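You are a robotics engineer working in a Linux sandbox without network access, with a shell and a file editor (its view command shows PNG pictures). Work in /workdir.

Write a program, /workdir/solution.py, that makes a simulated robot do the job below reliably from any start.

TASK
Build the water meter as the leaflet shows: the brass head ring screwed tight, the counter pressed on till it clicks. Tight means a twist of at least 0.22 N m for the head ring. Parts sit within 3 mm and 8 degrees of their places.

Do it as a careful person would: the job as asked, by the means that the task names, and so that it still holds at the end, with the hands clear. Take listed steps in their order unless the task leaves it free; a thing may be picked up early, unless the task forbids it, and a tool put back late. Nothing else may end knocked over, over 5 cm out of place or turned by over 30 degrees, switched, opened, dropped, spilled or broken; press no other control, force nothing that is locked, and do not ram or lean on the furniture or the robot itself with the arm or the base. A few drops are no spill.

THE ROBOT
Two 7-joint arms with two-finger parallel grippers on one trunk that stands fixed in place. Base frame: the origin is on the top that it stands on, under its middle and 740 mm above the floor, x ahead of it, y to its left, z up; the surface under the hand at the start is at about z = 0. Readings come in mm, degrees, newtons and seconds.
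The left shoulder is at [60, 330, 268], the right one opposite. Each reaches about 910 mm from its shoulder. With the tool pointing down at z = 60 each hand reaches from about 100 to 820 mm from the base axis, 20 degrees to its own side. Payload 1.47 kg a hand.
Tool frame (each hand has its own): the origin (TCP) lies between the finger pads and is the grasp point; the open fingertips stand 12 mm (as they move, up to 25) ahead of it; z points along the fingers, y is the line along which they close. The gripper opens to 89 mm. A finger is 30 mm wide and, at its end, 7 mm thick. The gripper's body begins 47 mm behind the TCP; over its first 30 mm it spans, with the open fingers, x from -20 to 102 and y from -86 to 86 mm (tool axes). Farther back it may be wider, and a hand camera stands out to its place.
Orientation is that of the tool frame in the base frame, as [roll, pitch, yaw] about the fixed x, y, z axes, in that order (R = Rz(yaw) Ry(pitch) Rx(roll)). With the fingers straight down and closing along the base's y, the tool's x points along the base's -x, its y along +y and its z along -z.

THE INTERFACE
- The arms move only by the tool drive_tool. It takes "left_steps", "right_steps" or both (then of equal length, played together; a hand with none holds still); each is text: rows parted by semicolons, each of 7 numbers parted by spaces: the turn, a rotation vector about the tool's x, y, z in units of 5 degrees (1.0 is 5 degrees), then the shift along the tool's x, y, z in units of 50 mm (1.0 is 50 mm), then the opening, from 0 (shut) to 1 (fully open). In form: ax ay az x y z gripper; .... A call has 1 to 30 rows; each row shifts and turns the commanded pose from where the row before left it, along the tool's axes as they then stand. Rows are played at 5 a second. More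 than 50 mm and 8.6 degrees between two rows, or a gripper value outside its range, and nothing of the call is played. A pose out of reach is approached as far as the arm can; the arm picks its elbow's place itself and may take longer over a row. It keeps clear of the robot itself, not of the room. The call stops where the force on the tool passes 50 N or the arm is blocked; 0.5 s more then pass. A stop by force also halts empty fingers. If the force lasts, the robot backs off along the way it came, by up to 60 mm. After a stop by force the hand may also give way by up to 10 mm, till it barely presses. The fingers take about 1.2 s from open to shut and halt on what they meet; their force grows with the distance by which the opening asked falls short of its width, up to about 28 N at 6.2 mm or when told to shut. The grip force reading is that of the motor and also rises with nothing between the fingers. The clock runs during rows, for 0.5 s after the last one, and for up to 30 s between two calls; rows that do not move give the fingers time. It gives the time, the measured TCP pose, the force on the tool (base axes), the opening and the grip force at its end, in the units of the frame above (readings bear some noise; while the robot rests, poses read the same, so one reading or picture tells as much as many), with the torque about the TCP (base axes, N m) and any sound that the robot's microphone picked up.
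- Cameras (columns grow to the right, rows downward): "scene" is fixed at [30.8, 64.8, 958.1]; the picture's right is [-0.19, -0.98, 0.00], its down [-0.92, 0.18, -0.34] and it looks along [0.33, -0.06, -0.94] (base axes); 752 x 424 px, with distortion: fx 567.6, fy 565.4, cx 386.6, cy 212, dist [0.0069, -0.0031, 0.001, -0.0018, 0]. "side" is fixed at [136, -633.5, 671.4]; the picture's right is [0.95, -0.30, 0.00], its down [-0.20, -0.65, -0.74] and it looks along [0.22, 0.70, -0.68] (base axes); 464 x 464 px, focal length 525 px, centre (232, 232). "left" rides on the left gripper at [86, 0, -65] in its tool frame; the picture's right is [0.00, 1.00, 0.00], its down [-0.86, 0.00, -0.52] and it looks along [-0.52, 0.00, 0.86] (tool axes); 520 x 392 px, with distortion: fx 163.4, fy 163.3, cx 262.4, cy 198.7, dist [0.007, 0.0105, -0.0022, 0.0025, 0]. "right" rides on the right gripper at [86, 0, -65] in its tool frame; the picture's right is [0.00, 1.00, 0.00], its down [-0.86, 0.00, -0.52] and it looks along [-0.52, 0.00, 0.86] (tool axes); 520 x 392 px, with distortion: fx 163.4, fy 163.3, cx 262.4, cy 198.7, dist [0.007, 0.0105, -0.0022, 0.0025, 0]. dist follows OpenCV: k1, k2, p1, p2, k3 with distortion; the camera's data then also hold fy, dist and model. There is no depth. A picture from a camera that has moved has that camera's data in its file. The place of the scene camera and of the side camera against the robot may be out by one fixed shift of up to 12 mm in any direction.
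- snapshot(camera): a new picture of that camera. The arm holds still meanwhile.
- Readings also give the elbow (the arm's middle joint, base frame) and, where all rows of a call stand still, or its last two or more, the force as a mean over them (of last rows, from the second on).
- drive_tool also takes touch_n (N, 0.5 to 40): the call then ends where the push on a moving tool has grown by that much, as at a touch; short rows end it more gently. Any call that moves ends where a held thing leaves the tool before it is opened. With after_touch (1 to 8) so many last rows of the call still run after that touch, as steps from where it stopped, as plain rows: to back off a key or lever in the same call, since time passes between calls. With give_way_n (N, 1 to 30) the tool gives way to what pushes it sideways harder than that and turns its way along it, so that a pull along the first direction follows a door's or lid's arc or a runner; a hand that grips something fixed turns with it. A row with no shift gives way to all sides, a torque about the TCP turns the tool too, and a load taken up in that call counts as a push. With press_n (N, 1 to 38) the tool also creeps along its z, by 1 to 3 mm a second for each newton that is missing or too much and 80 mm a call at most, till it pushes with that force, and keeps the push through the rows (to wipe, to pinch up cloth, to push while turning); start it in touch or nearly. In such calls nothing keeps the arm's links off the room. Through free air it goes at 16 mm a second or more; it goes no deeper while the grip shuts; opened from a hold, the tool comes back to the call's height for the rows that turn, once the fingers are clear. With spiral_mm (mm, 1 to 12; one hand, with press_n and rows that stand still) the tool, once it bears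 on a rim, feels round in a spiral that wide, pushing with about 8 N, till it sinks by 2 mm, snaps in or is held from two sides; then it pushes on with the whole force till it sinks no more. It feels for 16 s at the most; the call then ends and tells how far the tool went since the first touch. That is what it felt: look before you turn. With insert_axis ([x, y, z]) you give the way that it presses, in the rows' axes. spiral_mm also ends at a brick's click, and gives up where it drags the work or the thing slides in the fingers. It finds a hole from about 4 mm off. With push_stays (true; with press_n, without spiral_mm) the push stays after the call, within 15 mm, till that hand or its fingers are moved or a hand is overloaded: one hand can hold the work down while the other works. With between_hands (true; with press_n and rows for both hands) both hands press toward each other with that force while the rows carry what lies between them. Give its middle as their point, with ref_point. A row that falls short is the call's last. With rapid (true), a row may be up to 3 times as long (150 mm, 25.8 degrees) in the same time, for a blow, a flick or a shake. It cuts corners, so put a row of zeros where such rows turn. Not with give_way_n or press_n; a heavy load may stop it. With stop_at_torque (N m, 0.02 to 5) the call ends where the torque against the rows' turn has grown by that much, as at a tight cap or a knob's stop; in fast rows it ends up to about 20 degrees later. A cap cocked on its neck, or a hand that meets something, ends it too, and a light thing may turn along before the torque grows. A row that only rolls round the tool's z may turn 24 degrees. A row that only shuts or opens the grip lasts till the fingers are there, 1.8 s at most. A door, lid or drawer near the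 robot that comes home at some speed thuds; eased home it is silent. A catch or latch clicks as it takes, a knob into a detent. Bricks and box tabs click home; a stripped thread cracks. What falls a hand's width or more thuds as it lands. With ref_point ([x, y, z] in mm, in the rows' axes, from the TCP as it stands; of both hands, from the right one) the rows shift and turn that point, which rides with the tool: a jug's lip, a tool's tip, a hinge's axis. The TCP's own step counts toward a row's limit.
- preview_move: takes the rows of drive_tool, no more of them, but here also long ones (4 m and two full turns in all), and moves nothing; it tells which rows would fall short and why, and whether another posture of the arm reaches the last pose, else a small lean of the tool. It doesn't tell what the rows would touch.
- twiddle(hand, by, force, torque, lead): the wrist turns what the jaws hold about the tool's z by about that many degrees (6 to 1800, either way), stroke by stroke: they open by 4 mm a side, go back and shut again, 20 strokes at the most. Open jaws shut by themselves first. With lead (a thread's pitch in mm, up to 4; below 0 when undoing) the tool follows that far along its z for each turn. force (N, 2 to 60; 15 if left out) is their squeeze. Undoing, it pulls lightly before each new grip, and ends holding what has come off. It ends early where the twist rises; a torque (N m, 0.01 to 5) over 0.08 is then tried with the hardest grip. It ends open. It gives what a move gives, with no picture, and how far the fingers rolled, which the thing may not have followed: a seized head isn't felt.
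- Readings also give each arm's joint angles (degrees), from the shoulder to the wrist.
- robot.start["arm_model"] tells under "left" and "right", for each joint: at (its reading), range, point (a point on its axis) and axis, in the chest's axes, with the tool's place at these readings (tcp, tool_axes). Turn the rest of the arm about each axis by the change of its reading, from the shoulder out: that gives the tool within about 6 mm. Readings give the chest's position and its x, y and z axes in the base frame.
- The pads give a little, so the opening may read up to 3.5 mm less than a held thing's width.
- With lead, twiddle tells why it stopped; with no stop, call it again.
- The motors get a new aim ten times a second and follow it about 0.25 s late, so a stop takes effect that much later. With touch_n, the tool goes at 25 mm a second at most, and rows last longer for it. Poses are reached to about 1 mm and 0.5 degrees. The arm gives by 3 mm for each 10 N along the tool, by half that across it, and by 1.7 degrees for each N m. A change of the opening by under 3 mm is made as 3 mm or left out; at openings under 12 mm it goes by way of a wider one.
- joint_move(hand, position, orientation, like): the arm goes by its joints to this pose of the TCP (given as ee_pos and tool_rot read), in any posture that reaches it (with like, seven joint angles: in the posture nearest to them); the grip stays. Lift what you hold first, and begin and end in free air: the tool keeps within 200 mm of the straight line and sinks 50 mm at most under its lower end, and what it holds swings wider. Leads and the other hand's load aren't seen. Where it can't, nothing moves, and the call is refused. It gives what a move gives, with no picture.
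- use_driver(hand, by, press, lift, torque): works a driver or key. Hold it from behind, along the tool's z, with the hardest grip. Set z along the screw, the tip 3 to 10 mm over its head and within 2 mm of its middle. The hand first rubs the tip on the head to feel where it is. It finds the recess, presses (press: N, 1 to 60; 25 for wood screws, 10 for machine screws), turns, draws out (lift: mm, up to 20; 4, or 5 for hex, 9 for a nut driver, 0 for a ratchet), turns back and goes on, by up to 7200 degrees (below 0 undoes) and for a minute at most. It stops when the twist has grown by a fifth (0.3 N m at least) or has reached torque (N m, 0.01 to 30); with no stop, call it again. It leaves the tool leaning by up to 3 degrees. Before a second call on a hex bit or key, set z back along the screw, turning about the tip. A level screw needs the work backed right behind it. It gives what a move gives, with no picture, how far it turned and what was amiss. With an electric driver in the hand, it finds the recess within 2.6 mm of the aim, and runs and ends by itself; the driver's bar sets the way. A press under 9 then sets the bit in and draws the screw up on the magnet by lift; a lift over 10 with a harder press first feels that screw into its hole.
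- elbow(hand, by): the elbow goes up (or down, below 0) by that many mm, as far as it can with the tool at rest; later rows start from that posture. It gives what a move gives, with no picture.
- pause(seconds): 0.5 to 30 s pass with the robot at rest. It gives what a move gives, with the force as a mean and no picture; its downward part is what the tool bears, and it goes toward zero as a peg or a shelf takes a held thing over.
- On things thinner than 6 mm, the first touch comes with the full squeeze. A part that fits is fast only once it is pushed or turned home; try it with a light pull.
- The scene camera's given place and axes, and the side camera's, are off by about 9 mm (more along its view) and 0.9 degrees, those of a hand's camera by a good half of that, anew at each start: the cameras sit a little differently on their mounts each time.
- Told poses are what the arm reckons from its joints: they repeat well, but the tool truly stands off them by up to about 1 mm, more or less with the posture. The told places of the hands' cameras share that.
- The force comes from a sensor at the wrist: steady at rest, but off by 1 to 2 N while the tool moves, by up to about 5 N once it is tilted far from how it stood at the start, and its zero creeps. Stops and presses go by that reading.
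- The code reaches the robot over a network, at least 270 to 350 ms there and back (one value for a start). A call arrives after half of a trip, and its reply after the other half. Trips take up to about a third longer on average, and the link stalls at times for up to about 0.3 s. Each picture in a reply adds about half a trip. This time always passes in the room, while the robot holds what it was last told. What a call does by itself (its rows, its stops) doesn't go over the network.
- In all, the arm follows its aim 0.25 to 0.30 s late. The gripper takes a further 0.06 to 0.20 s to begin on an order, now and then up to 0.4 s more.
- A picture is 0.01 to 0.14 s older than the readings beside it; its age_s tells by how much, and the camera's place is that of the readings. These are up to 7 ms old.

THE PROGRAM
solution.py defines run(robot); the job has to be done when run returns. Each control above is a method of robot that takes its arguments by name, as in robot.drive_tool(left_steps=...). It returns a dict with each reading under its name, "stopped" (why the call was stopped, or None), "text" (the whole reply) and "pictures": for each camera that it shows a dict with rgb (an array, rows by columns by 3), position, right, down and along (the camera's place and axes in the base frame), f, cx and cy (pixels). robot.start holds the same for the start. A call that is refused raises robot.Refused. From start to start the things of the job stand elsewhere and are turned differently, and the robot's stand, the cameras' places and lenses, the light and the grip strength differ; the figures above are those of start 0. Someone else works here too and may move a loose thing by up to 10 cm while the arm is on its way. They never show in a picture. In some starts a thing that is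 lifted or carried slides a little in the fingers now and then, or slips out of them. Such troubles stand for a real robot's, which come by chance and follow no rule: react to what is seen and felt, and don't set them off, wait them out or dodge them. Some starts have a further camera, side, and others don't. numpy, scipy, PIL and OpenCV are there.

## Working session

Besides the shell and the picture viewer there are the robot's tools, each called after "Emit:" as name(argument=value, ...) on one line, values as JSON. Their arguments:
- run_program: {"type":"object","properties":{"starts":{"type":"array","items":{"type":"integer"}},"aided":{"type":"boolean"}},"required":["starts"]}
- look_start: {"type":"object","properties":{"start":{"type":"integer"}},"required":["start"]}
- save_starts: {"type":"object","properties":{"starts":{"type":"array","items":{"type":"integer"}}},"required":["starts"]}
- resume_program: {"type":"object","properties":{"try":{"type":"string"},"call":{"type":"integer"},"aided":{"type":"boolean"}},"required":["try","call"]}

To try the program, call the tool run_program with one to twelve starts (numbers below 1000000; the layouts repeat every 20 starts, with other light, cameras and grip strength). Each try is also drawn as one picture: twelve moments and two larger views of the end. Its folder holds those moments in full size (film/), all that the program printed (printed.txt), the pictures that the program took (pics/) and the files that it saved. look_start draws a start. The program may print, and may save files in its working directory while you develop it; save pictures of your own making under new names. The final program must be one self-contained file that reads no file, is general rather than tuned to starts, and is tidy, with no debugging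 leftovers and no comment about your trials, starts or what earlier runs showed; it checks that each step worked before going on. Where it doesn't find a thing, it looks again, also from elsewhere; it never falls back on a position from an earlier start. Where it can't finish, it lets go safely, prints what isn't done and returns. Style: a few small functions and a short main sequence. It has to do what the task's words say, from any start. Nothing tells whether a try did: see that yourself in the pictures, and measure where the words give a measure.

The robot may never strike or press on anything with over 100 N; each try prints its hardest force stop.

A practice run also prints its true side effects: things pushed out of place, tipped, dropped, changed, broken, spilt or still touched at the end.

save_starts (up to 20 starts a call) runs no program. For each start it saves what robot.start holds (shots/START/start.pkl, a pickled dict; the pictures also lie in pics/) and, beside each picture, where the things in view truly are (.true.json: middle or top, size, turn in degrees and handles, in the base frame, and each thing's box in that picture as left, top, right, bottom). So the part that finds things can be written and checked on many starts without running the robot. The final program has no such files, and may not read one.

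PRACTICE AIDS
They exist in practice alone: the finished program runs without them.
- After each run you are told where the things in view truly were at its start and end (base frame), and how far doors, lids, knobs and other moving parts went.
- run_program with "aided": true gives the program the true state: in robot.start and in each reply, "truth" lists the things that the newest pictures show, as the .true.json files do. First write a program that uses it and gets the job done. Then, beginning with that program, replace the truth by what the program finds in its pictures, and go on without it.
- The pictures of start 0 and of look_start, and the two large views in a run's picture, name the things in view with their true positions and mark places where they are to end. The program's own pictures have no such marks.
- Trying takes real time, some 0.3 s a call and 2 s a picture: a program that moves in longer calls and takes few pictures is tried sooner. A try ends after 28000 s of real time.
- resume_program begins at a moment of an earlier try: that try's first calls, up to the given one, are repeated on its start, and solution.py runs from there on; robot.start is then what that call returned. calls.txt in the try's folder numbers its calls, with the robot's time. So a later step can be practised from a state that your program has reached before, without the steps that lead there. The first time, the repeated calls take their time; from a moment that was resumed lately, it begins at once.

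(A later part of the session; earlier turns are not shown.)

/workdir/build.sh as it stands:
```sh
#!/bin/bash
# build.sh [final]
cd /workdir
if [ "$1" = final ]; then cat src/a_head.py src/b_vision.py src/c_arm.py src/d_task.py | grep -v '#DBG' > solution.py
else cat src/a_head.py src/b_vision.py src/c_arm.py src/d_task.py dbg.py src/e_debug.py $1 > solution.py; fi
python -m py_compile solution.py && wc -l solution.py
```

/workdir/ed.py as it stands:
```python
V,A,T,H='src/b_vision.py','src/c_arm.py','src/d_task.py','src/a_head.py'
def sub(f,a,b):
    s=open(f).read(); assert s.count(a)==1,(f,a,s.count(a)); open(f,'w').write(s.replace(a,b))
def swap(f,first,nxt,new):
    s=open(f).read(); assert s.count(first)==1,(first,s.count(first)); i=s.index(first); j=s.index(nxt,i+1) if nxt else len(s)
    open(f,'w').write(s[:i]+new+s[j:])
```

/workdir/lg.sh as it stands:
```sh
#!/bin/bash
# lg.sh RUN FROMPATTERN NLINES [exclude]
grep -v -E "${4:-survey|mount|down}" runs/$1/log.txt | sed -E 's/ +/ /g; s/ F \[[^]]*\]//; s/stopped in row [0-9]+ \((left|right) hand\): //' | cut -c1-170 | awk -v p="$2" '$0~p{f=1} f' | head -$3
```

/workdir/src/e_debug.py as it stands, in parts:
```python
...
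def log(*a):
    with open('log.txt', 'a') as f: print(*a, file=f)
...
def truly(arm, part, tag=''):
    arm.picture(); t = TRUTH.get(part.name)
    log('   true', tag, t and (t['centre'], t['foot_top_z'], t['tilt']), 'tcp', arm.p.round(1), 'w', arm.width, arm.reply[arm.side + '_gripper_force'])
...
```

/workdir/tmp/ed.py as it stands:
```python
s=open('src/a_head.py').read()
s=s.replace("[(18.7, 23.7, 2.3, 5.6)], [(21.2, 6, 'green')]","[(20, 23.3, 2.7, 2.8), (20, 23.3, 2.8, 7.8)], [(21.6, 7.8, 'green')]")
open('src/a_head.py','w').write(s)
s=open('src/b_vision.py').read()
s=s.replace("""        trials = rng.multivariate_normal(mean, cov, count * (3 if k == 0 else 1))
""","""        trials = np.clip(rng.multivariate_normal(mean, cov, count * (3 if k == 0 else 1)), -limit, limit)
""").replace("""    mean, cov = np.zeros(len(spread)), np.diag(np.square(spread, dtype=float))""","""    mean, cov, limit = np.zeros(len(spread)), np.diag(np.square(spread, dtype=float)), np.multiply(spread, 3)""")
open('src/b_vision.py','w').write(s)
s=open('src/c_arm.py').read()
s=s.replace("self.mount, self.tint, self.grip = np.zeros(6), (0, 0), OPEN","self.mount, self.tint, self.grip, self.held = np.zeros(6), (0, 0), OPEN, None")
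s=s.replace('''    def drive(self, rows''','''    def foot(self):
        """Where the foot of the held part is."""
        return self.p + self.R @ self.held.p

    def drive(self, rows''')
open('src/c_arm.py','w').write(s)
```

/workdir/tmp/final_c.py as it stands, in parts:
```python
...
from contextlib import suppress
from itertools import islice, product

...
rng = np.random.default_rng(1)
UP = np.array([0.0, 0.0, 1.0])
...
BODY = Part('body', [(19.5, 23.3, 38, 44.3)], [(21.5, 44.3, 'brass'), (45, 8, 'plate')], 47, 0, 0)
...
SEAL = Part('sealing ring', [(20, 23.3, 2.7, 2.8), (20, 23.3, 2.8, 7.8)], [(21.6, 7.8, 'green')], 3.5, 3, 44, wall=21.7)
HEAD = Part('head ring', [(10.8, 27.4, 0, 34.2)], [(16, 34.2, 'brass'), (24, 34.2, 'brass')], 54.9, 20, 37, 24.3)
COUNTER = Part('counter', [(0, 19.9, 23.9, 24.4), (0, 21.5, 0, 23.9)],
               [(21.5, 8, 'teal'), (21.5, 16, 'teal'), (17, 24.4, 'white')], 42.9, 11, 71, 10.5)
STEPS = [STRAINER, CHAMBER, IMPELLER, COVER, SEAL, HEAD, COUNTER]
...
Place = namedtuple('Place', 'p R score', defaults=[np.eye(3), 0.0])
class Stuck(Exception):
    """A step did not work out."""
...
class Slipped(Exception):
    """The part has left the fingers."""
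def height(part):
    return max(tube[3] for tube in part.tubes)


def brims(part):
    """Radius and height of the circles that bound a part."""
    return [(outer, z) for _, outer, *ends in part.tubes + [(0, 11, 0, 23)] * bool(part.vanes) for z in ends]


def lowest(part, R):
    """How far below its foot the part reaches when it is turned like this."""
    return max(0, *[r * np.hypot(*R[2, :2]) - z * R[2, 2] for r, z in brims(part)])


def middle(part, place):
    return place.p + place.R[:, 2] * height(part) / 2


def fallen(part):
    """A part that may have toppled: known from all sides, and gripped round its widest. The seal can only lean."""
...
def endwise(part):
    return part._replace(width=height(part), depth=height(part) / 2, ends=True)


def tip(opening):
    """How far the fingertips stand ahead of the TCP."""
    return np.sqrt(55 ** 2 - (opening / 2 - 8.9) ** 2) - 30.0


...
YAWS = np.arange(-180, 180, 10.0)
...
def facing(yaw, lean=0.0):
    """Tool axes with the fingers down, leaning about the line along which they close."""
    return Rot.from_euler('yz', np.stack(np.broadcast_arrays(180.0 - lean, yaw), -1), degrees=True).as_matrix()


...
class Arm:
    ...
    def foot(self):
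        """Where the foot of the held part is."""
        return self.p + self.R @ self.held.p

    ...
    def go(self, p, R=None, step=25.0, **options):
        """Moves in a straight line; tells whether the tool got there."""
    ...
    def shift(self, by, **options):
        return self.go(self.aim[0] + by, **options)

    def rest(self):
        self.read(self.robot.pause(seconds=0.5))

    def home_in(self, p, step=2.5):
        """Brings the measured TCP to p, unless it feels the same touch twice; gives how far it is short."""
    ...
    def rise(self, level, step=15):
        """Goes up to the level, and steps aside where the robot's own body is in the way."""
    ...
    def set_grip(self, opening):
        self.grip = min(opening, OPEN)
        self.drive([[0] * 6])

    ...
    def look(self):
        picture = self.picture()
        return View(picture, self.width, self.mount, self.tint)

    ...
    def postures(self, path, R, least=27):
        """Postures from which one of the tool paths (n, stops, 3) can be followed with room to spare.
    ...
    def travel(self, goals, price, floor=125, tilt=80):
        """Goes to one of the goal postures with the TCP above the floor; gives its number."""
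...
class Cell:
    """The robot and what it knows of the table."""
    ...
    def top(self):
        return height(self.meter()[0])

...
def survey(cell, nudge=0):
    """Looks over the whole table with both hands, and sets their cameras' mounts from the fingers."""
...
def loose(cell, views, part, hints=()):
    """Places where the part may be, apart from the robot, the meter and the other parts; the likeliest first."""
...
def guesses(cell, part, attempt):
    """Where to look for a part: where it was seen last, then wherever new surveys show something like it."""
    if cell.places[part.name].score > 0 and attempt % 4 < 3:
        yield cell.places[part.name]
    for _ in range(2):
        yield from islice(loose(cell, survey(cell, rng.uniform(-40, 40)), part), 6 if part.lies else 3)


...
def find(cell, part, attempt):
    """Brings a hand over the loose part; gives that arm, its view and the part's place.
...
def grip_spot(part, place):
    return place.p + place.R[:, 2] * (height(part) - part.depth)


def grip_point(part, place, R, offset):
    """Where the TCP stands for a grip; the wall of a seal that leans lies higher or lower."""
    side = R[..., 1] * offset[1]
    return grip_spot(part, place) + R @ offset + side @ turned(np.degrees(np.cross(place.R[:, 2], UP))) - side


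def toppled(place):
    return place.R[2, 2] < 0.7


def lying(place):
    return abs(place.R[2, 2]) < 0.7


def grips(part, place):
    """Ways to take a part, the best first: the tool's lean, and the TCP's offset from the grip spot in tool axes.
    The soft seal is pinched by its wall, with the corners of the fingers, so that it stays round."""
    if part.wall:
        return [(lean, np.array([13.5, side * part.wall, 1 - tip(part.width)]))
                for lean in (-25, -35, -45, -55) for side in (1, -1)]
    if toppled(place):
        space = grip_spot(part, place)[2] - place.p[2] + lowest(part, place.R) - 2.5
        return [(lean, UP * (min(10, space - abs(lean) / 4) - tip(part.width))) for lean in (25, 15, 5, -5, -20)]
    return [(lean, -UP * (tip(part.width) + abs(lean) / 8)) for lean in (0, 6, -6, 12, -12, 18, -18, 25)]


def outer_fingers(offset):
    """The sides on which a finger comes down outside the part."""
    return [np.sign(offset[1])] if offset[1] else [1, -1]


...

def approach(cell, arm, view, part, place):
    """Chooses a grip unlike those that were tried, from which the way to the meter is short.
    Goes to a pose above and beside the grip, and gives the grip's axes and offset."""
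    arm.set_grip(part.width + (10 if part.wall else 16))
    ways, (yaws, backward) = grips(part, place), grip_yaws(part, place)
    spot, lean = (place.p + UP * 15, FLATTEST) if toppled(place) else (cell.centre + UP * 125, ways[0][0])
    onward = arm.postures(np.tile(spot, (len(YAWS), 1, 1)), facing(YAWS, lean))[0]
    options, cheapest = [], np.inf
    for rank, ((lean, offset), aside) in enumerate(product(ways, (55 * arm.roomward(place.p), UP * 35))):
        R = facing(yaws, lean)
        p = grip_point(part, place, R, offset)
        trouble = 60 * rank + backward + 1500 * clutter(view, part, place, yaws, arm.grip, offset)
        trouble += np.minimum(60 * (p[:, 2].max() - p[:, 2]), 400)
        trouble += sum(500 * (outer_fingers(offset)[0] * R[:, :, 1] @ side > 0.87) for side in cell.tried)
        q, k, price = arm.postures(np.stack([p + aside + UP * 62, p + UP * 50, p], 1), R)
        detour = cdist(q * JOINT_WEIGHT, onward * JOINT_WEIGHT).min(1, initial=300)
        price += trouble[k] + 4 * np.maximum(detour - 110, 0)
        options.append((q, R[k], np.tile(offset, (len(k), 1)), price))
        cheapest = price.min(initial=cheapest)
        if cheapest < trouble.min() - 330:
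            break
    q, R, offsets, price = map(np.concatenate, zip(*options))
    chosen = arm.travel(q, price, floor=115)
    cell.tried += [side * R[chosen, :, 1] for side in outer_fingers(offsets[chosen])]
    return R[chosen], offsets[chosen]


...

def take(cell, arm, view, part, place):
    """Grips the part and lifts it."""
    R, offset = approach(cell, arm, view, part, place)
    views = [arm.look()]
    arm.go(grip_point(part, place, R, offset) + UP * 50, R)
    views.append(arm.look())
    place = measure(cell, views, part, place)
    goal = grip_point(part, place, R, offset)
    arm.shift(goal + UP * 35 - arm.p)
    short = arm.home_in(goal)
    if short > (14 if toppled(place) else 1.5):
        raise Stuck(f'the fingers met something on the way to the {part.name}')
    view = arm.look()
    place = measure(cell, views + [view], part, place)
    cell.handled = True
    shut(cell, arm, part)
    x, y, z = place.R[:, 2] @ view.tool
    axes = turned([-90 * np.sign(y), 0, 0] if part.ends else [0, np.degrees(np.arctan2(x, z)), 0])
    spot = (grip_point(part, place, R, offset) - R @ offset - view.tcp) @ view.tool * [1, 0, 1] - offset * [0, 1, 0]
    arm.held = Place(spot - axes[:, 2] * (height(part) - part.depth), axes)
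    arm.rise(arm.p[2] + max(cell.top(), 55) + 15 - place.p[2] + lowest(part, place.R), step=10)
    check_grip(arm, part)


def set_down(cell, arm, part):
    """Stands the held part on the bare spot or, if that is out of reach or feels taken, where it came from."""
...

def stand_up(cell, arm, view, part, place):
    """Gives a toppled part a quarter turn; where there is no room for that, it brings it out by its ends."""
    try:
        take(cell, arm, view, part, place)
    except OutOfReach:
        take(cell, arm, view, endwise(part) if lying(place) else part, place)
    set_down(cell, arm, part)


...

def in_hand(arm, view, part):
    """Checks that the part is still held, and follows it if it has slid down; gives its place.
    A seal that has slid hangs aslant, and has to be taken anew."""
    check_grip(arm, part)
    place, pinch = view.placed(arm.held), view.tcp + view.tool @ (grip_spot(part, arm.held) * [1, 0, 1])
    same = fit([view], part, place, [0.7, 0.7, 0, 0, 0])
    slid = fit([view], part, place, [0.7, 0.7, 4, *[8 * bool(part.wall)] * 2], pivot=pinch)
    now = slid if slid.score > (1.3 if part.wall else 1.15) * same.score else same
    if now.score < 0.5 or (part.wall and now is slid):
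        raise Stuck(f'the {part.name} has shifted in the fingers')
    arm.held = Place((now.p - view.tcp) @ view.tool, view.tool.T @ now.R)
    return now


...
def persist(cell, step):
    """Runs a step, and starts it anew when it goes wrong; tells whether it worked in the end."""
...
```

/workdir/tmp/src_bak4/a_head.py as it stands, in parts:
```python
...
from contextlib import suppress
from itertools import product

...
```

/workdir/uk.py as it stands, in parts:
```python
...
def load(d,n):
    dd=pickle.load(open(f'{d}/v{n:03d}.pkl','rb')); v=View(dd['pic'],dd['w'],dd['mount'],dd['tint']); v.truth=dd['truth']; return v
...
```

```bash
cd /workdir && cp -r src tmp/src_bak10 && cat > e1.py <<'EOF'
from ed import *
swap(T,"def grips(part, place):","def outer_fingers",'''def grips(part, place, aslant):
    """Ways to take a part, the best first: the tool's lean, and the TCP's offset from the grip spot in tool axes.
    The soft seal is pinched by its wall, with the corners of the fingers, so that it stays round."""
    if part.wall:
        return [(lean, np.array([13.5, side * part.wall, 1 - tip(part.width)]))
                for lean in (-25, -35, -45, -55)[2 * aslant:] for side in (1, -1)]
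    if toppled(place) or aslant:
        space = grip_spot(part, place)[2] - place.p[2] + lowest(part, place.R) - 2.5
        return [(lean, UP * (min(10, space - abs(lean) / 4) - tip(part.width)))
                for lean in ((-35, -45, -55) if aslant else (25, 15, 5, -5, -20))]
    return [(lean, -UP * (tip(part.width) + abs(lean) / 8)) for lean in (0, 6, -6, 12, -12, 18, -18, 25)]


''')
sub(T,"def approach(cell, arm, view, part, place):","def approach(cell, arm, view, part, place, aslant):")
sub(T,"grips(part, place), grip_yaws","grips(part, place, aslant), grip_yaws")
sub(T,"        p = grip_point(part, place, R, offset)\n        trouble =","        p, back = grip_point(part, place, R, offset), 50 * (-R[:, :, 2] if aslant else UP)\n        trouble =")
sub(T,"q, k, price = arm.postures(np.stack([p + aside + UP * 62, p + UP * 50, p], 1), R)",
      "path = np.stack([p + back * [1, 1, 0] + aside + UP * 62, p + back, p], 1)\n        q, k, price = arm.postures(path, R, 15 if aslant else 27)")
sub(T,'''def take(cell, arm, view, part, place):
    """Grips the part and lifts it."""
    R, offset = approach(cell, arm, view, part, place)
    views = [arm.look()]
    arm.go(grip_point(part, place, R, offset) + UP * 50, R)
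''','''def take(cell, arm, view, part, place, aslant=False):
    """Grips the part from above, or aslant along the fingers, and lifts it."""
    R, offset = approach(cell, arm, view, part, place, aslant)
    views, back = [arm.look()], -R[:, 2] if aslant else UP
    arm.go(grip_point(part, place, R, offset) + back * 50, R)
''')
sub(T,"arm.shift(goal + UP * 35 - arm.p)","arm.shift(goal + back * 35 - arm.p)")
sub(T,"    arm.rise(arm.p[2] + max(cell.top(), 55) + 15 - place.p[2] + lowest(part, place.R), step=10)\n",
      "    level = arm.p[2] + max(cell.top(), 55) + 15 - place.p[2] + lowest(part, place.R)\n    if aslant:\n        arm.shift(back * 70, step=10)\n    arm.rise(level, step=10)\n")
swap(T,"def stand_up(","def in_hand(",'''def bring_out(cell, arm, view, part, place):
    """Brings a part that has toppled or is hemmed in to a bare spot, and turns it as far upright as the grip allows."""
    shapes = [part, endwise(part)] if lying(place) else [part]
    for aslant, shape in product([False, True] if place.p[0] < 200 else [False], shapes):
        with suppress(OutOfReach):
            take(cell, arm, view, shape, place, aslant)
            return set_down(cell, arm, part)
    raise Stuck(f'the {part.name} is out of reach')


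def pick(cell, part, attempt):
    """Takes the part, after bringing it out if it has toppled or is hemmed in; gives the arm that holds it."""
    shape = fallen(part) if cell.handled or attempt > 1 else part
    for turns in range(4):
        arm, view, place = find(cell, shape, 0 if turns else attempt)
        if not toppled(place):
            with suppress(OutOfReach):
                take(cell, arm, view, part, place)
                return arm
        bring_out(cell, arm, view, shape if toppled(place) else part, place)
    raise Stuck(f'the {part.name} does not stand up')


''')
EOF
python e1.py && cat > x10.py <<'EOF'
def run(robot):
    cell = Cell(robot); cell.half_width = 840; cell.centre = np.array([267., -13, 0]); cell.front = 420
    cell.built = ([BODY] + STEPS)[:5]
    cell.places = {SEAL.name: Place(np.array([200, -60, 0.]), score=1), HEAD.name: Place(np.array([333, -210, 3.]), score=1), COUNTER.name: Place(np.array([253, -361, 3.]), score=1)}
    survey(cell); cell.handled = True; cell.bare = np.array([268, -297, 3.])
    persist(cell, build)
EOF
./build.sh x10.py
```

```text
1373 solution.py
```

Emit:
resume_program(try="104_start224", call=303)

```text
start 224: the program ran to its end; ended at 959 s after 184 calls; force stops 0; side effects: none; picture: runs/108_start224/film.png
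truly, at the start (base frame, mm): water meter body middle [267.0, -13.0, 22.0], turned -165.0 degrees; strainer basket middle [181.0, 300.0, 22.0], turned 56.0 degrees; measuring chamber middle [275.0, 214.0, 26.0], turned -22.0 degrees; impeller middle [-20.0, 202.0, 24.0], turned 165.0 degrees; chamber cover middle [300.0, 124.0, 18.0], turned -112.0 degrees; sealing ring middle [36.0, -222.0, 4.0], turned 47.0 degrees; head ring middle [333.0, -210.0, 22.0], turned 38.0 degrees; counter middle [253.0, -361.0, 17.0], turned 31.0 degrees; water meter leaflet middle [513.0, -85.0, 133.0], turned -93.0 degrees; meter head tray middle [280.0, -281.0, 6.0], turned -91.0 degrees; meter insert tray middle [245.0, 213.0, 6.0], turned -89.0 degrees
truly, at the end (base frame, mm): water meter body middle [267.0, -13.0, 22.0], turned -165.0 degrees; strainer basket middle [267.0, -13.0, 37.0], turned 86.0 degrees; measuring chamber middle [268.0, -13.0, 42.0], turned -42.0 degrees; chamber cover middle [268.0, -13.0, 70.0], turned 179.0 degrees; sealing ring middle [267.0, -13.0, 48.0], turned 7.0 degrees; head ring middle [333.0, -210.0, 22.0], turned 38.0 degrees; counter middle [253.0, -361.0, 17.0], turned 31.0 degrees; water meter leaflet middle [513.0, -85.0, 133.0], turned -93.0 degrees; meter insert tray middle [245.0, 213.0, 6.0], turned -89.0 degrees; meter head tray middle [280.0, -281.0, 6.0], turned -91.0 degrees
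```

```bash
cd /workdir && ./lg.sh 108_start224 "mark" 40; python -c "
import cv2,glob,numpy as np
fs=sorted(glob.glob('runs/108_start224/o0*_level*.jpg'))[:10]
t=[cv2.imread(f) for f in fs]
while len(t)%5: t.append(0*t[0])
cv2.imwrite('tmp/a.png',np.vstack([np.hstack(t[i:i+5]) for i in range(0,len(t),5)]))"
```

```text
== mark build sealing ring 610.9 MB 266
v001 find sealing r q 1.23 p [ 70.5 -31.7 6.9] t 5 
v001 find sealing r q 0.67 p [109.5 -21.5 20.3] t 53 
v001 find sealing r q 0.55 p [80.5 1.6 19.5] t 56 
v002 find sealing r q 1.59 p [ 63.8 -35.6 2. ] t 3 
v003 rests sealing r q 1.54 p [ 62.6 -32.9 -1.8] t 0 2 [-0. 0. 1.]
approach right tried 8 trouble 911.0 1946.0 price 665.0 [-0.82 0. -0.57] [ 13.5 -21.7 -23.53] room [53.37] [ 42. 11. -2. 138. 33. 80. -161.] 13.0
v005 level sealing r q 1.61 p [ 63.9 -34. -0.6] t 0 [1.73 1.46] 1.01
v006 level sealing r q 1.50 p [ 64. -34.1 -0.6] t 0 [1.74 1.46 1.31] 1.02
== mark grip sealing ring 796.3 MB 340
 posture [ 12. 0. -12. -0. 0. 0. -0.] 1.0
 * 815.1 right [ 171.3 -126.5 29. ] w 3.6 "touch
 * 817.7 right [ 171.2 -126.8 29. ] w 3.6 "touch
 true release None tcp [ 171. -126.7 29. ] w 3.6 25.4
v007 find sealing r q 1.57 p [ 160.3 -107.3 3.8] t 7 
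v010 rests sealing r q 1.52 p [ 162.1 -106. -1.3] t 1 4 [-0. 0.01 1. ]
approach right tried 2 trouble 428.0 1167.0 price 110.0 [ 0.27 -0.32 -0.91] [ 13.5 21.7 -23.53] room [91.99] [ 66. -23. 5. 164. -24. 54. 137.] 22.0
v012 level sealing r q 1.62 p [ 161.7 -106.5 1.5] t 0 [1.38 1.78] 1.01
v013 level sealing r q 1.40 p [ 161.6 -106.4 1.4] t 0 [1.41 1.78 0.98] 1.01
== mark grip sealing ring 915.3 MB 340
v014 same sealing r q 1.99 p [230.8 -8.8 99.1] t 0 
v014 slid sealing r q 2.21 p [230.6 -7.9 97.1] t 3 
v014 meter body q 1.16 p [267.6 -12.4 0. ] t 0 
== mark lower sealing ring 937.4 MB 340
 hang -0.0
 true release None tcp [266.8 -33.2 99.8] w 3.6 25.4
v016 seated sealing r q 0.88 p [266.7 -13.1 43. ] t 0 
v016 caught sealing r q 0.30 p [266.9 -12.7 57.8] t 36 
== mark fasten sealing ring 958.1 MB 340
```

View /workdir/tmp/a.png

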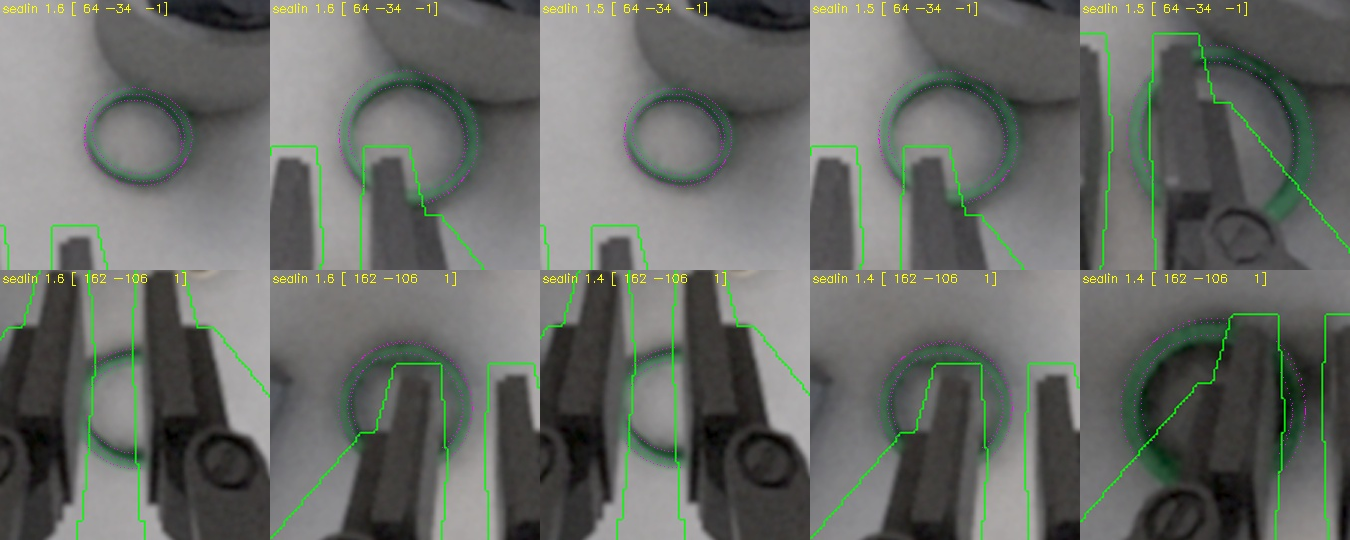

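```bash
cd /workdir && cat > e1.py <<'EOF'
from ed import *
sub(T,"yield from islice(loose(cell, survey(cell, rng.uniform(-40, 40)), part), 6 if part.lies else 3)",
      "yield from list(loose(cell, survey(cell, rng.uniform(-40, 40)), part))[:6 if part.lies else 3]")
sub(H,"from itertools import islice, product","from itertools import product")
EOF
python e1.py; grep -n islice src/*.py; cat > x11.py <<'EOF'
# scene maker: leaves each part once by the trunk's foot or a column
real_insert, DROPPED = insert, set()
def insert(cell, arm, part):
    if part.name in DROPPED: return real_insert(cell, arm, part)
    DROPPED.add(part.name)
    r = np.random.default_rng(int(cell.centre[0]) + len(cell.built))
    for _ in range(12):
        a = np.radians(r.uniform(-10, 60)) * arm.outward
        if r.random() < 0.6: spot = np.array([np.cos(a), np.sin(a), 0]) * (52 + brims(part)[0][0] + r.uniform(0, 15))
        else: spot = arm.chain.points[0] * [1, 1, 0] + np.array([np.cos(a), -np.sin(a), 0]) * (70 + brims(part)[0][0] + r.uniform(0, 10))
        R = facing(YAWS, -60 if not part.wall else -50)
        axes = R[0] @ arm.held.R
        down = spot - R @ middle(part, arm.held) + UP * (lowest(part, axes) + axes[2, 2] * height(part) / 2 + 6)
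        back = -R[:, :, 2] * 70
        over = down + back * [1, 1, 0] + UP * 100
        q, k, price = arm.postures(np.stack([over, down + back, down], 1), R, 12)
        if len(q): break
    k = k[arm.travel(q, price, floor=over[0, 2] - 8, tilt=90)]
    arm.go(down[k] + back[k], R[k]); arm.home_in(down[k], step=4)
    log('SCENE drop', part.name, arm.foot().round())
    cell.places[part.name], arm.held = Place(arm.foot() * [1, 1, 0], score=1), None
    arm.set_grip(part.width + 10); arm.rest(); arm.shift(back[k])
    truly(arm, part, 'dropped')
    raise Slipped('SCENE')
EOF
./build.sh x11.py
```

```text
1391 solution.py
```

Emit:
run_program(starts=[0,2,8,10,15], aided=true)

```text
start 0: the program ran to its end; ended at 2026 s after 992 calls; force stops 0; side effects: none; picture: runs/109_start0/film.png
truly, at the start (base frame, mm): water meter body middle [340.0, -20.0, 22.0], turned -6.0 degrees; strainer basket middle [168.0, 192.0, 17.0], turned -122.0 degrees; measuring chamber middle [401.0, 205.0, 26.0], turned 39.0 degrees; impeller middle [259.0, 354.0, 24.0], turned 165.0 degrees; chamber cover middle [359.0, 323.0, 18.0], turned 143.0 degrees; sealing ring middle [150.0, -196.0, 4.0], turned -16.0 degrees; head ring middle [335.0, -249.0, 22.0], turned -118.0 degrees; counter middle [327.0, -329.0, 17.0], turned 171.0 degrees; meter insert tray middle [320.0, 220.0, 6.0], turned -90.0 degrees; water meter leaflet middle [607.0, 82.0, 133.0], turned -87.0 degrees; meter head tray middle [362.0, -283.0, 6.0], turned -97.0 degrees
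truly, at the end (base frame, mm): water meter body middle [299.0, -69.0, 22.0], turned -4.0 degrees; strainer basket middle [299.0, -70.0, 37.0], turned 45.0 degrees; measuring chamber middle [299.0, -69.0, 43.0], turned 4.0 degrees; impeller middle [300.0, -70.0, 50.0], turned 99.0 degrees; chamber cover middle [63.0, 2.0, 13.0], turned -11.0 degrees; sealing ring middle [150.0, -196.0, 4.0], turned -16.0 degrees; head ring middle [335.0, -249.0, 22.0], turned -118.0 degrees; counter middle [327.0, -329.0, 17.0], turned 171.0 degrees; meter head tray middle [362.0, -283.0, 6.0], turned -97.0 degrees; meter insert tray middle [320.0, 220.0, 6.0], turned -90.0 degrees
Setback: SCENE.
Setback: the strainer basket slipped out.
Setback: the measuring chamber slipped out.
Setback: the measuring chamber slipped out.
Setback: SCENE.
Setback: SCENE.
Setback: the chamber cover is not gripped as it should be.
Setback: the chamber cover is out of reach.
Setback: the chamber cover is out of reach.
Setback: the chamber cover has moved.
Setback: the chamber cover is out of reach.
Setback: the chamber cover is out of reach.
Setback: the chamber cover is out of reach.
Setback: the chamber cover is out of reach.
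Setback: the chamber cover is out of reach.
Setback: the chamber cover is out of reach.
Setback: the chamber cover is out of reach.
Not done: chamber cover, sealing ring, head ring, counter

start 2: the program ran to its end; ended at 687 s after 311 calls; force stops 0; side effects: none; picture: runs/109_start2/film.png
truly, at the start (base frame, mm): water meter body middle [267.0, -64.0, 22.0], turned 94.0 degrees; strainer basket middle [271.0, 210.0, 22.0], turned 70.0 degrees; measuring chamber middle [317.0, 77.0, 26.0], turned -71.0 degrees; impeller middle [91.0, 98.0, 24.0], turned 140.0 degrees; chamber cover middle [409.0, 134.0, 18.0], turned -121.0 degrees; sealing ring middle [271.0, -258.0, 9.0], turned -96.0 degrees; head ring middle [382.0, -360.0, 22.0], turned -116.0 degrees; counter middle [343.0, -245.0, 17.0], turned -22.0 degrees; water meter leaflet middle [578.0, 21.0, 133.0], turned -85.0 degrees; meter insert tray middle [320.0, 170.0, 6.0], turned -90.0 degrees; meter head tray middle [313.0, -318.0, 6.0], turned -96.0 degrees
truly, at the end (base frame, mm): water meter body middle [267.0, -64.0, 22.0], turned 94.0 degrees; strainer basket middle [100.0, 96.0, 18.0], turned -57.0 degrees; measuring chamber middle [317.0, 77.0, 26.0], turned -71.0 degrees; impeller middle [61.0, 125.0, 11.0], turned -49.0 degrees; chamber cover middle [409.0, 134.0, 18.0], turned -121.0 degrees; sealing ring middle [271.0, -258.0, 9.0], turned -96.0 degrees; head ring middle [382.0, -360.0, 22.0], turned -116.0 degrees; counter middle [343.0, -245.0, 17.0], turned -22.0 degrees; meter head tray middle [313.0, -318.0, 6.0], turned -96.0 degrees; meter insert tray middle [320.0, 170.0, 6.0], turned -90.0 degrees
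Setback: SCENE.
Setback: the strainer basket is not to be found.
Setback: a place is out of reach.
Setback: a place is out of reach.
Setback: a place is out of reach.
Setback: a place is out of reach.
Setback: a place is out of reach.
Setback: a place is out of reach.
Setback: a place is out of reach.
Setback: a place is out of reach.
Setback: a place is out of reach.
Setback: a place is out of reach.
Not done: strainer basket, measuring chamber, impeller, chamber cover, sealing ring, head ring, counter

start 8: the program ran to its end; ended at 2205 s after 1072 calls; force stops 0; side effects: none; picture: runs/109_start8/film.png
truly, at the start (base frame, mm): water meter body middle [363.0, -23.0, 22.0], turned 136.0 degrees; strainer basket middle [192.0, 197.0, 17.0], turned 6.0 degrees; measuring chamber middle [357.0, 264.0, 26.0], turned -149.0 degrees; impeller middle [274.0, 244.0, 29.0], turned 39.0 degrees; chamber cover middle [424.0, 144.0, 18.0], turned -119.0 degrees; sealing ring middle [211.0, -253.0, 9.0], turned -120.0 degrees; head ring middle [365.0, -311.0, 22.0], turned 111.0 degrees; counter middle [301.0, -395.0, 17.0], turned 92.0 degrees; water meter leaflet middle [613.0, 59.0, 133.0], turned -92.0 degrees; meter insert tray middle [351.0, 245.0, 6.0], turned -92.0 degrees; meter head tray middle [297.0, -299.0, 6.0], turned -79.0 degrees
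truly, at the end (base frame, mm): water meter body middle [363.0, -23.0, 22.0], turned 136.0 degrees; strainer basket middle [363.0, -24.0, 37.0], turned -45.0 degrees; measuring chamber middle [363.0, -24.0, 43.0], turned -113.0 degrees; impeller middle [363.0, -24.0, 50.0], turned -91.0 degrees; chamber cover middle [141.0, 326.0, 13.0], turned 48.0 degrees; sealing ring middle [211.0, -253.0, 9.0], turned -120.0 degrees; head ring middle [365.0, -311.0, 22.0], turned 111.0 degrees; counter middle [301.0, -395.0, 17.0], turned 92.0 degrees; meter head tray middle [297.0, -299.0, 6.0], turned -79.0 degrees; meter insert tray middle [351.0, 245.0, 6.0], turned -92.0 degrees
Setback: SCENE.
Setback: the fingers met something on the way to the strainer basket.
Setback: SCENE.
Setback: SCENE.
Setback: SCENE.
Setback: the fingers met something on the way to the chamber cover.
Setback: the fingers met something on the way to the chamber cover.
Setback: the fingers met something on the way to the chamber cover.
Setback: the fingers met something on the way to the chamber cover.
Setback: the fingers met something on the way to the chamber cover.
Setback: the fingers met something on the way to the chamber cover.
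Setback: the fingers met something on the way to the chamber cover.
Setback: the fingers met something on the way to the chamber cover.
Setback: the fingers met something on the way to the chamber cover.
Setback: the fingers met something on the way to the chamber cover.
Setback: the fingers met something on the way to the chamber cover.
Not done: chamber cover, sealing ring, head ring, counter

start 10: the program ran to its end; ended at 971 s after 370 calls; force stops 0; side effects: none; picture: runs/109_start10/film.png
truly, at the start (base frame, mm): water meter body middle [279.0, -126.0, 22.0], turned 33.0 degrees; strainer basket middle [112.0, 89.0, 17.0], turned -54.0 degrees; measuring chamber middle [345.0, 196.0, 26.0], turned -2.0 degrees; impeller middle [266.0, 161.0, 29.0], turned -161.0 degrees; chamber cover middle [430.0, 51.0, 18.0], turned 33.0 degrees; sealing ring middle [162.0, -324.0, 4.0], turned 46.0 degrees; head ring middle [417.0, -473.0, 22.0], turned -58.0 degrees; counter middle [310.0, -351.0, 17.0], turned 67.0 degrees; water meter leaflet middle [592.0, -17.0, 133.0], turned -92.0 degrees; meter insert tray middle [336.0, 146.0, 6.0], turned -85.0 degrees; meter head tray middle [346.0, -391.0, 6.0], turned -84.0 degrees
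truly, at the end (base frame, mm): water meter body middle [279.0, -126.0, 22.0], turned 33.0 degrees; strainer basket middle [64.0, 25.0, 17.0], turned 85.0 degrees; measuring chamber middle [345.0, 196.0, 26.0], turned -2.0 degrees; impeller middle [266.0, 161.0, 29.0], turned -161.0 degrees; chamber cover middle [430.0, 51.0, 18.0], turned 33.0 degrees; sealing ring middle [162.0, -324.0, 4.0], turned 46.0 degrees; head ring middle [417.0, -473.0, 22.0], turned -58.0 degrees; counter middle [310.0, -351.0, 17.0], turned 67.0 degrees; meter head tray middle [346.0, -391.0, 6.0], turned -84.0 degrees; meter insert tray middle [336.0, 146.0, 6.0], turned -85.0 degrees
Setback: SCENE.
Setback: the strainer basket is out of reach.
Setback: the strainer basket is out of reach.
Setback: the strainer basket is out of reach.
Setback: the strainer basket is out of reach.
Setback: the strainer basket is out of reach.
Setback: the strainer basket is out of reach.
Setback: the strainer basket is out of reach.
Setback: the strainer basket is out of reach.
Setback: the strainer basket is out of reach.
Setback: the strainer basket is out of reach.
Setback: the strainer basket is out of reach.
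Not done: strainer basket, measuring chamber, impeller, chamber cover, sealing ring, head ring, counter

start 15: the program ran to its end; ended at 2323 s after 1175 calls; force stops 0; side effects: none; picture: runs/109_start15/film.png
truly, at the start (base frame, mm): water meter body middle [342.0, -33.0, 22.0], turned -29.0 degrees; strainer basket middle [103.0, 179.0, 17.0], turned 121.0 degrees; measuring chamber middle [315.0, 324.0, 26.0], turned -21.0 degrees; impeller middle [282.0, 239.0, 29.0], turned 80.0 degrees; chamber cover middle [317.0, 131.0, 18.0], turned 51.0 degrees; sealing ring middle [144.0, -231.0, 4.0], turned 143.0 degrees; head ring middle [393.0, -229.0, 22.0], turned 79.0 degrees; counter middle [314.0, -230.0, 17.0], turned -70.0 degrees; meter insert tray middle [334.0, 235.0, 6.0], turned -85.0 degrees; water meter leaflet middle [580.0, -30.0, 133.0], turned -92.0 degrees; meter head tray middle [320.0, -260.0, 6.0], turned -90.0 degrees
truly, at the end (base frame, mm): water meter body middle [342.0, -33.0, 22.0], turned -29.0 degrees; strainer basket middle [342.0, -32.0, 37.0], turned -41.0 degrees; measuring chamber middle [341.0, -32.0, 43.0], turned 10.0 degrees; impeller middle [342.0, -32.0, 50.0], turned 90.0 degrees; chamber cover middle [140.0, 320.0, 13.0], turned -53.0 degrees; sealing ring middle [144.0, -231.0, 4.0], turned 143.0 degrees; head ring middle [393.0, -229.0, 22.0], turned 79.0 degrees; counter middle [314.0, -230.0, 17.0], turned -70.0 degrees; meter head tray middle [320.0, -260.0, 6.0], turned -90.0 degrees; meter insert tray middle [334.0, 235.0, 6.0], turned -85.0 degrees
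Setback: the strainer basket has moved.
Setback: SCENE.
Setback: SCENE.
Setback: SCENE.
Setback: SCENE.
Setback: the fingers met something on the way to the chamber cover.
Setback: the fingers met something on the way to the chamber cover.
Setback: the fingers met something on the way to the chamber cover.
Setback: the fingers met something on the way to the chamber cover.
Setback: the fingers met something on the way to the chamber cover.
Setback: the fingers met something on the way to the chamber cover.
Setback: the fingers met something on the way to the chamber cover.
Setback: the fingers met something on the way to the chamber cover.
Setback: the fingers met something on the way to the chamber cover.
Setback: the fingers met something on the way to the chamber cover.
Setback: the fingers met something on the way to the chamber cover.
Not done: chamber cover, sealing ring, head ring, counter
```

```bash
cd /workdir; for s in 0 2 8 10 15; do echo "=== $s"; grep -E "SCENE drop|true dropped|STUCK|approach|mark (grip|fasten)" runs/109_start$s/log.txt | sed -E 's/ +/ /g; s/tried.*price//; s/room.*//' | cut -c1-110 | uniq | head -34; done; python - <<'EOF'
import pickle,glob
last=None
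for f in sorted(glob.glob('/workdir/runs/109_start0/v*.pkl')):
    t=pickle.load(open(f,'rb'))['truth'].get('water meter body')
    if t and t['centre']!=last: print(f[-8:-4],t['centre'],end='; '); last=t['centre']
EOF
```

```text
=== 0
approach left  372.0 [-0.1 -0.04 -0.99] [ -0. -0. -24.96] 
== mark grip strainer basket 130.1 MB 266
SCENE drop strainer basket [151. 306. 25.]
 true dropped ([174.0, 327.0, 18.0], [-7.0, 44.0], 90) tcp [231.5 374.5 84.3] w 46.5 0.2
STUCK SCENE
approach left  4686.0 [-0.47 -0.34 -0.82] [ -0. -0. -16.89] 
== mark grip strainer basket 244.3 MB 266
approach left  732.0 [-0.27 -0.32 -0.91] [ -0. -0. -14.5] 
== mark grip strainer basket 333.9 MB 266
approach left  -128.0 [-0. 0. -1.] [ -0. -0. -24.21] 
== mark grip strainer basket 433.6 MB 266
STUCK the strainer basket slipped out
approach left  55.0 [-0. 0. -1.] [ -0. -0. -24.21] 
== mark grip strainer basket 525.7 MB 266
== mark fasten strainer basket 564.3 MB 266
approach left  -246.0 [-0. 0. -1.] [ -0. -0. -24.63] 
== mark grip measuring chamber 607.7 MB 266
STUCK the measuring chamber slipped out
approach left  180.0 [-0.19 0.38 -0.91] [ -0. -0. -17.79] 
== mark grip measuring chamber 682.7 MB 266
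STUCK the measuring chamber slipped out
approach left  86.0 [-0. -0. -1.] [ -0. -0. -24.63] 
== mark grip measuring chamber 756.3 MB 266
== mark fasten measuring chamber 799.1 MB 266
approach left  387.0 [-0.09 0.05 -0.99] [ -0. -0. -25.64] 
== mark grip impeller 843.9 MB 266
SCENE drop impeller [108. 283. 18.]
 true dropped ([138.0, 255.0, 11.0], [-5.0, 27.0], 90) tcp [197.2 207.6 81.3] w 21.1 0.0
STUCK SCENE
approach left  4277.0 [-0.59 0.38 -0.71] [ -0. -0. -27.21] 
== mark grip impeller 953.9 MB 266
approach left  999.0 [-0.35 0.24 -0.91] [ -0. -0. -22.35] 
== mark grip impeller 1047.7 MB 266
approach left  -147.0 [-0. 0. -1.] [ -0. -0. -24.89] 
=== 2
approach left  -227.0 [-0. 0. -1.] [ -0. -0. -24.21] 
== mark grip strainer basket 104.7 MB 270
SCENE drop strainer basket [33. 64. 21.]
 true dropped ([46.0, 71.0, 18.0], [-4.0, 41.0], 90) tcp [119.1 113.5 75.7] w 46.8 0.1
STUCK SCENE
approach left  4422.0 [-0.59 -0.39 -0.71] [ -0. -0. -19.3] 
== mark grip strainer basket 219.6 MB 270
STUCK the strainer basket is not to be found
STUCK a place is out of reach
=== 8
approach left  -26.0 [-0.04 0.1 -0.99] [ -0. -0. -24.96] 
== mark grip strainer basket 113.2 MB 266
SCENE drop strainer basket [ 99. 259. 22.]
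 true dropped ([102.0, 254.0, 23.0], [-1.0, 48.0], 31) tcp [189.1 207.2 79.9] w 46.9 0.1
STUCK SCENE
approach left  660.0 [-0.54 0.45 -0.71] [ -0. -0. -14.21] 
STUCK the fingers met something on the way to the strainer basket
approach left  1084.0 [-0.24 0.66 -0.71] [ -0. -0. -14.21] 
== mark grip strainer basket 313.1 MB 266
approach left  136.0 [-0.1 0.02 -0.99] [ -0. -0. -24.96] 
== mark grip strainer basket 398.4 MB 266
== mark fasten strainer basket 432.6 MB 266
approach left  -248.0 [-0. 0. -1.] [ -0. -0. -24.63] 
== mark grip measuring chamber 472.3 MB 266
SCENE drop measuring chamber [148. 340. 30.]
 true dropped ([188.0, 340.0, 16.0], [-4.0, 36.0], 90) tcp [255.9 358.9 94.3] w 41.2 0.1
STUCK SCENE
approach left  591.0 [-0.42 -0.04 -0.91] [ -0. -0. -17.72] 
== mark grip measuring chamber 562.2 MB 266
approach left  -45.0 [-0.09 0.05 -0.99] [ -0. -0. -25.38] 
== mark grip measuring chamber 655.7 MB 266
== mark fasten measuring chamber 687.0 MB 266
approach left  480.0 [-0. 0. -1.] [ -0. -0. -24.89] 
== mark grip impeller 729.6 MB 266
SCENE drop impeller [119. 274. 27.]
 true dropped ([163.0, 263.0, 11.0], [0.0, 22.0], 90) tcp [207.2 200.4 93.9] w 20.8 0.0
STUCK SCENE
approach left  1125.0 [-0.23 0.35 -0.91] [ -0. -0. -22.56] 
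== mark grip impeller 819.5 MB 266
approach left  404.0 [-0. 0. -1.] [ -0. -0. -24.89] 
== mark grip impeller 914.4 MB 266
== mark fasten impeller 957.4 MB 266
approach left  510.0 [-0. -0. -1.] [ -0. -0. -24.99] 
== mark grip chamber cover 1062.9 MB 292
=== 10
approach left  -107.0 [-0. -0. -1.] [ -0. -0. -24.21] 
== mark grip strainer basket 107.8 MB 266
SCENE drop strainer basket [58. 25. 21.]
 true dropped ([64.0, 25.0, 17.0], [0.0, 33.0], 0) tcp [137.4 91.5 80.9] w 46.8 0.0
STUCK SCENE
STUCK the strainer basket is out of reach
=== 15
approach left  465.0 [-0.1 -0. -0.99] [ -0. -0. -24.96] 
STUCK the strainer basket has moved
approach left  392.0 [-0.07 -0.08 -0.99] [ -0. -0. -24.96] 
== mark grip strainer basket 145.3 MB 270
SCENE drop strainer basket [54. 32. 22.]
 true dropped ([60.0, 36.0, 24.0], [-3.0, 50.0], 37) tcp [133.8 100.1 79.8] w 45.9 0.1
STUCK SCENE
approach left  1744.0 [-0.54 -0.45 -0.71] [ -0. -0. -14.21] 
== mark grip strainer basket 268.0 MB 270
approach right  272.0 [-0. 0. -1.] [ -0. -0. -24.21] 
== mark grip strainer basket 360.1 MB 270
== mark fasten strainer basket 390.9 MB 270
approach left  388.0 [-0. 0. -1.] [ -0. -0. -24.63] 
== mark grip measuring chamber 444.2 MB 270
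SCENE drop measuring chamber [38. 43. 20.]
 true dropped ([72.0, 55.0, 16.0], [-6.0, 38.0], 90) tcp [133.4 98.8 85.3] w 39.9 0.0
STUCK SCENE
approach left  5231.0 [-0.63 -0.32 -0.71] [ -0. -0. -23.02] 
== mark grip measuring chamber 570.5 MB 270
approach left  1208.0 [-0.38 -0.19 -0.91] [ -0. -0. -18.07] 
== mark grip measuring chamber 664.2 MB 270
approach left  -71.0 [ 0. 0. -1.] [ -0. -0. -24.63] 
== mark grip measuring chamber 763.5 MB 270
== mark fasten measuring chamber 794.6 MB 270
approach left  -15.0 [-0. 0. -1.] [ -0. -0. -24.89] 
== mark grip impeller 847.1 MB 270
SCENE drop impeller [37. 38. 16.]
 true dropped ([82.0, 58.0, 10.0], [-11.0, 32.0], 103) tcp [145.8 77.6 82.1] w 20.8 0.0
STUCK SCENE
approach left  4560.0 [-0.75 -0.32 -0.57] [ -0. -0. -29.56] 
== mark grip impeller 960.8 MB 270
approach left  634.0 [-0.39 -0.16 -0.91] [ -0. -0. -22.05] 
== mark grip impeller 1049.0 MB 270
approach left  79.0 [ 0. 0. -1.] [ -0. -0. -24.89] 
v001 [340.0, -20.0, 22.0]; v016 [299.0, -69.0, 22.0]; 
```

```bash
cd /workdir && ls -la solution.py tmp/final_*.py && cat lg.sh && ls runs | tail -20
```

```text
-rw-r--r-- 1 agent agent 70225 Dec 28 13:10 solution.py
-rw-r--r-- 1 agent agent 59917 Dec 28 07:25 tmp/final_a.py
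-rw-r--r-- 1 agent agent 61136 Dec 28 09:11 tmp/final_b.py
-rw-r--r-- 1 agent agent 61714 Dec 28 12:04 tmp/final_c.py
#!/bin/bash
# lg.sh RUN FROMPATTERN NLINES [exclude]
grep -v -E "${4:-survey|mount|down}" runs/$1/log.txt | sed -E 's/ +/ /g; s/ F \[[^]]*\]//; s/stopped in row [0-9]+ \((left|right) hand\): //' | cut -c1-170 | awk -v p="$2" '$0~p{f=1} f' | head -$3
103_start236
104_start220
104_start221
104_start222
104_start223
104_start224
104_start225
104_start226
104_start227
104_start228
104_start229
105_start225
106_start225
107_start224
108_start224
109_start0
109_start10
109_start15
109_start2
109_start8
```

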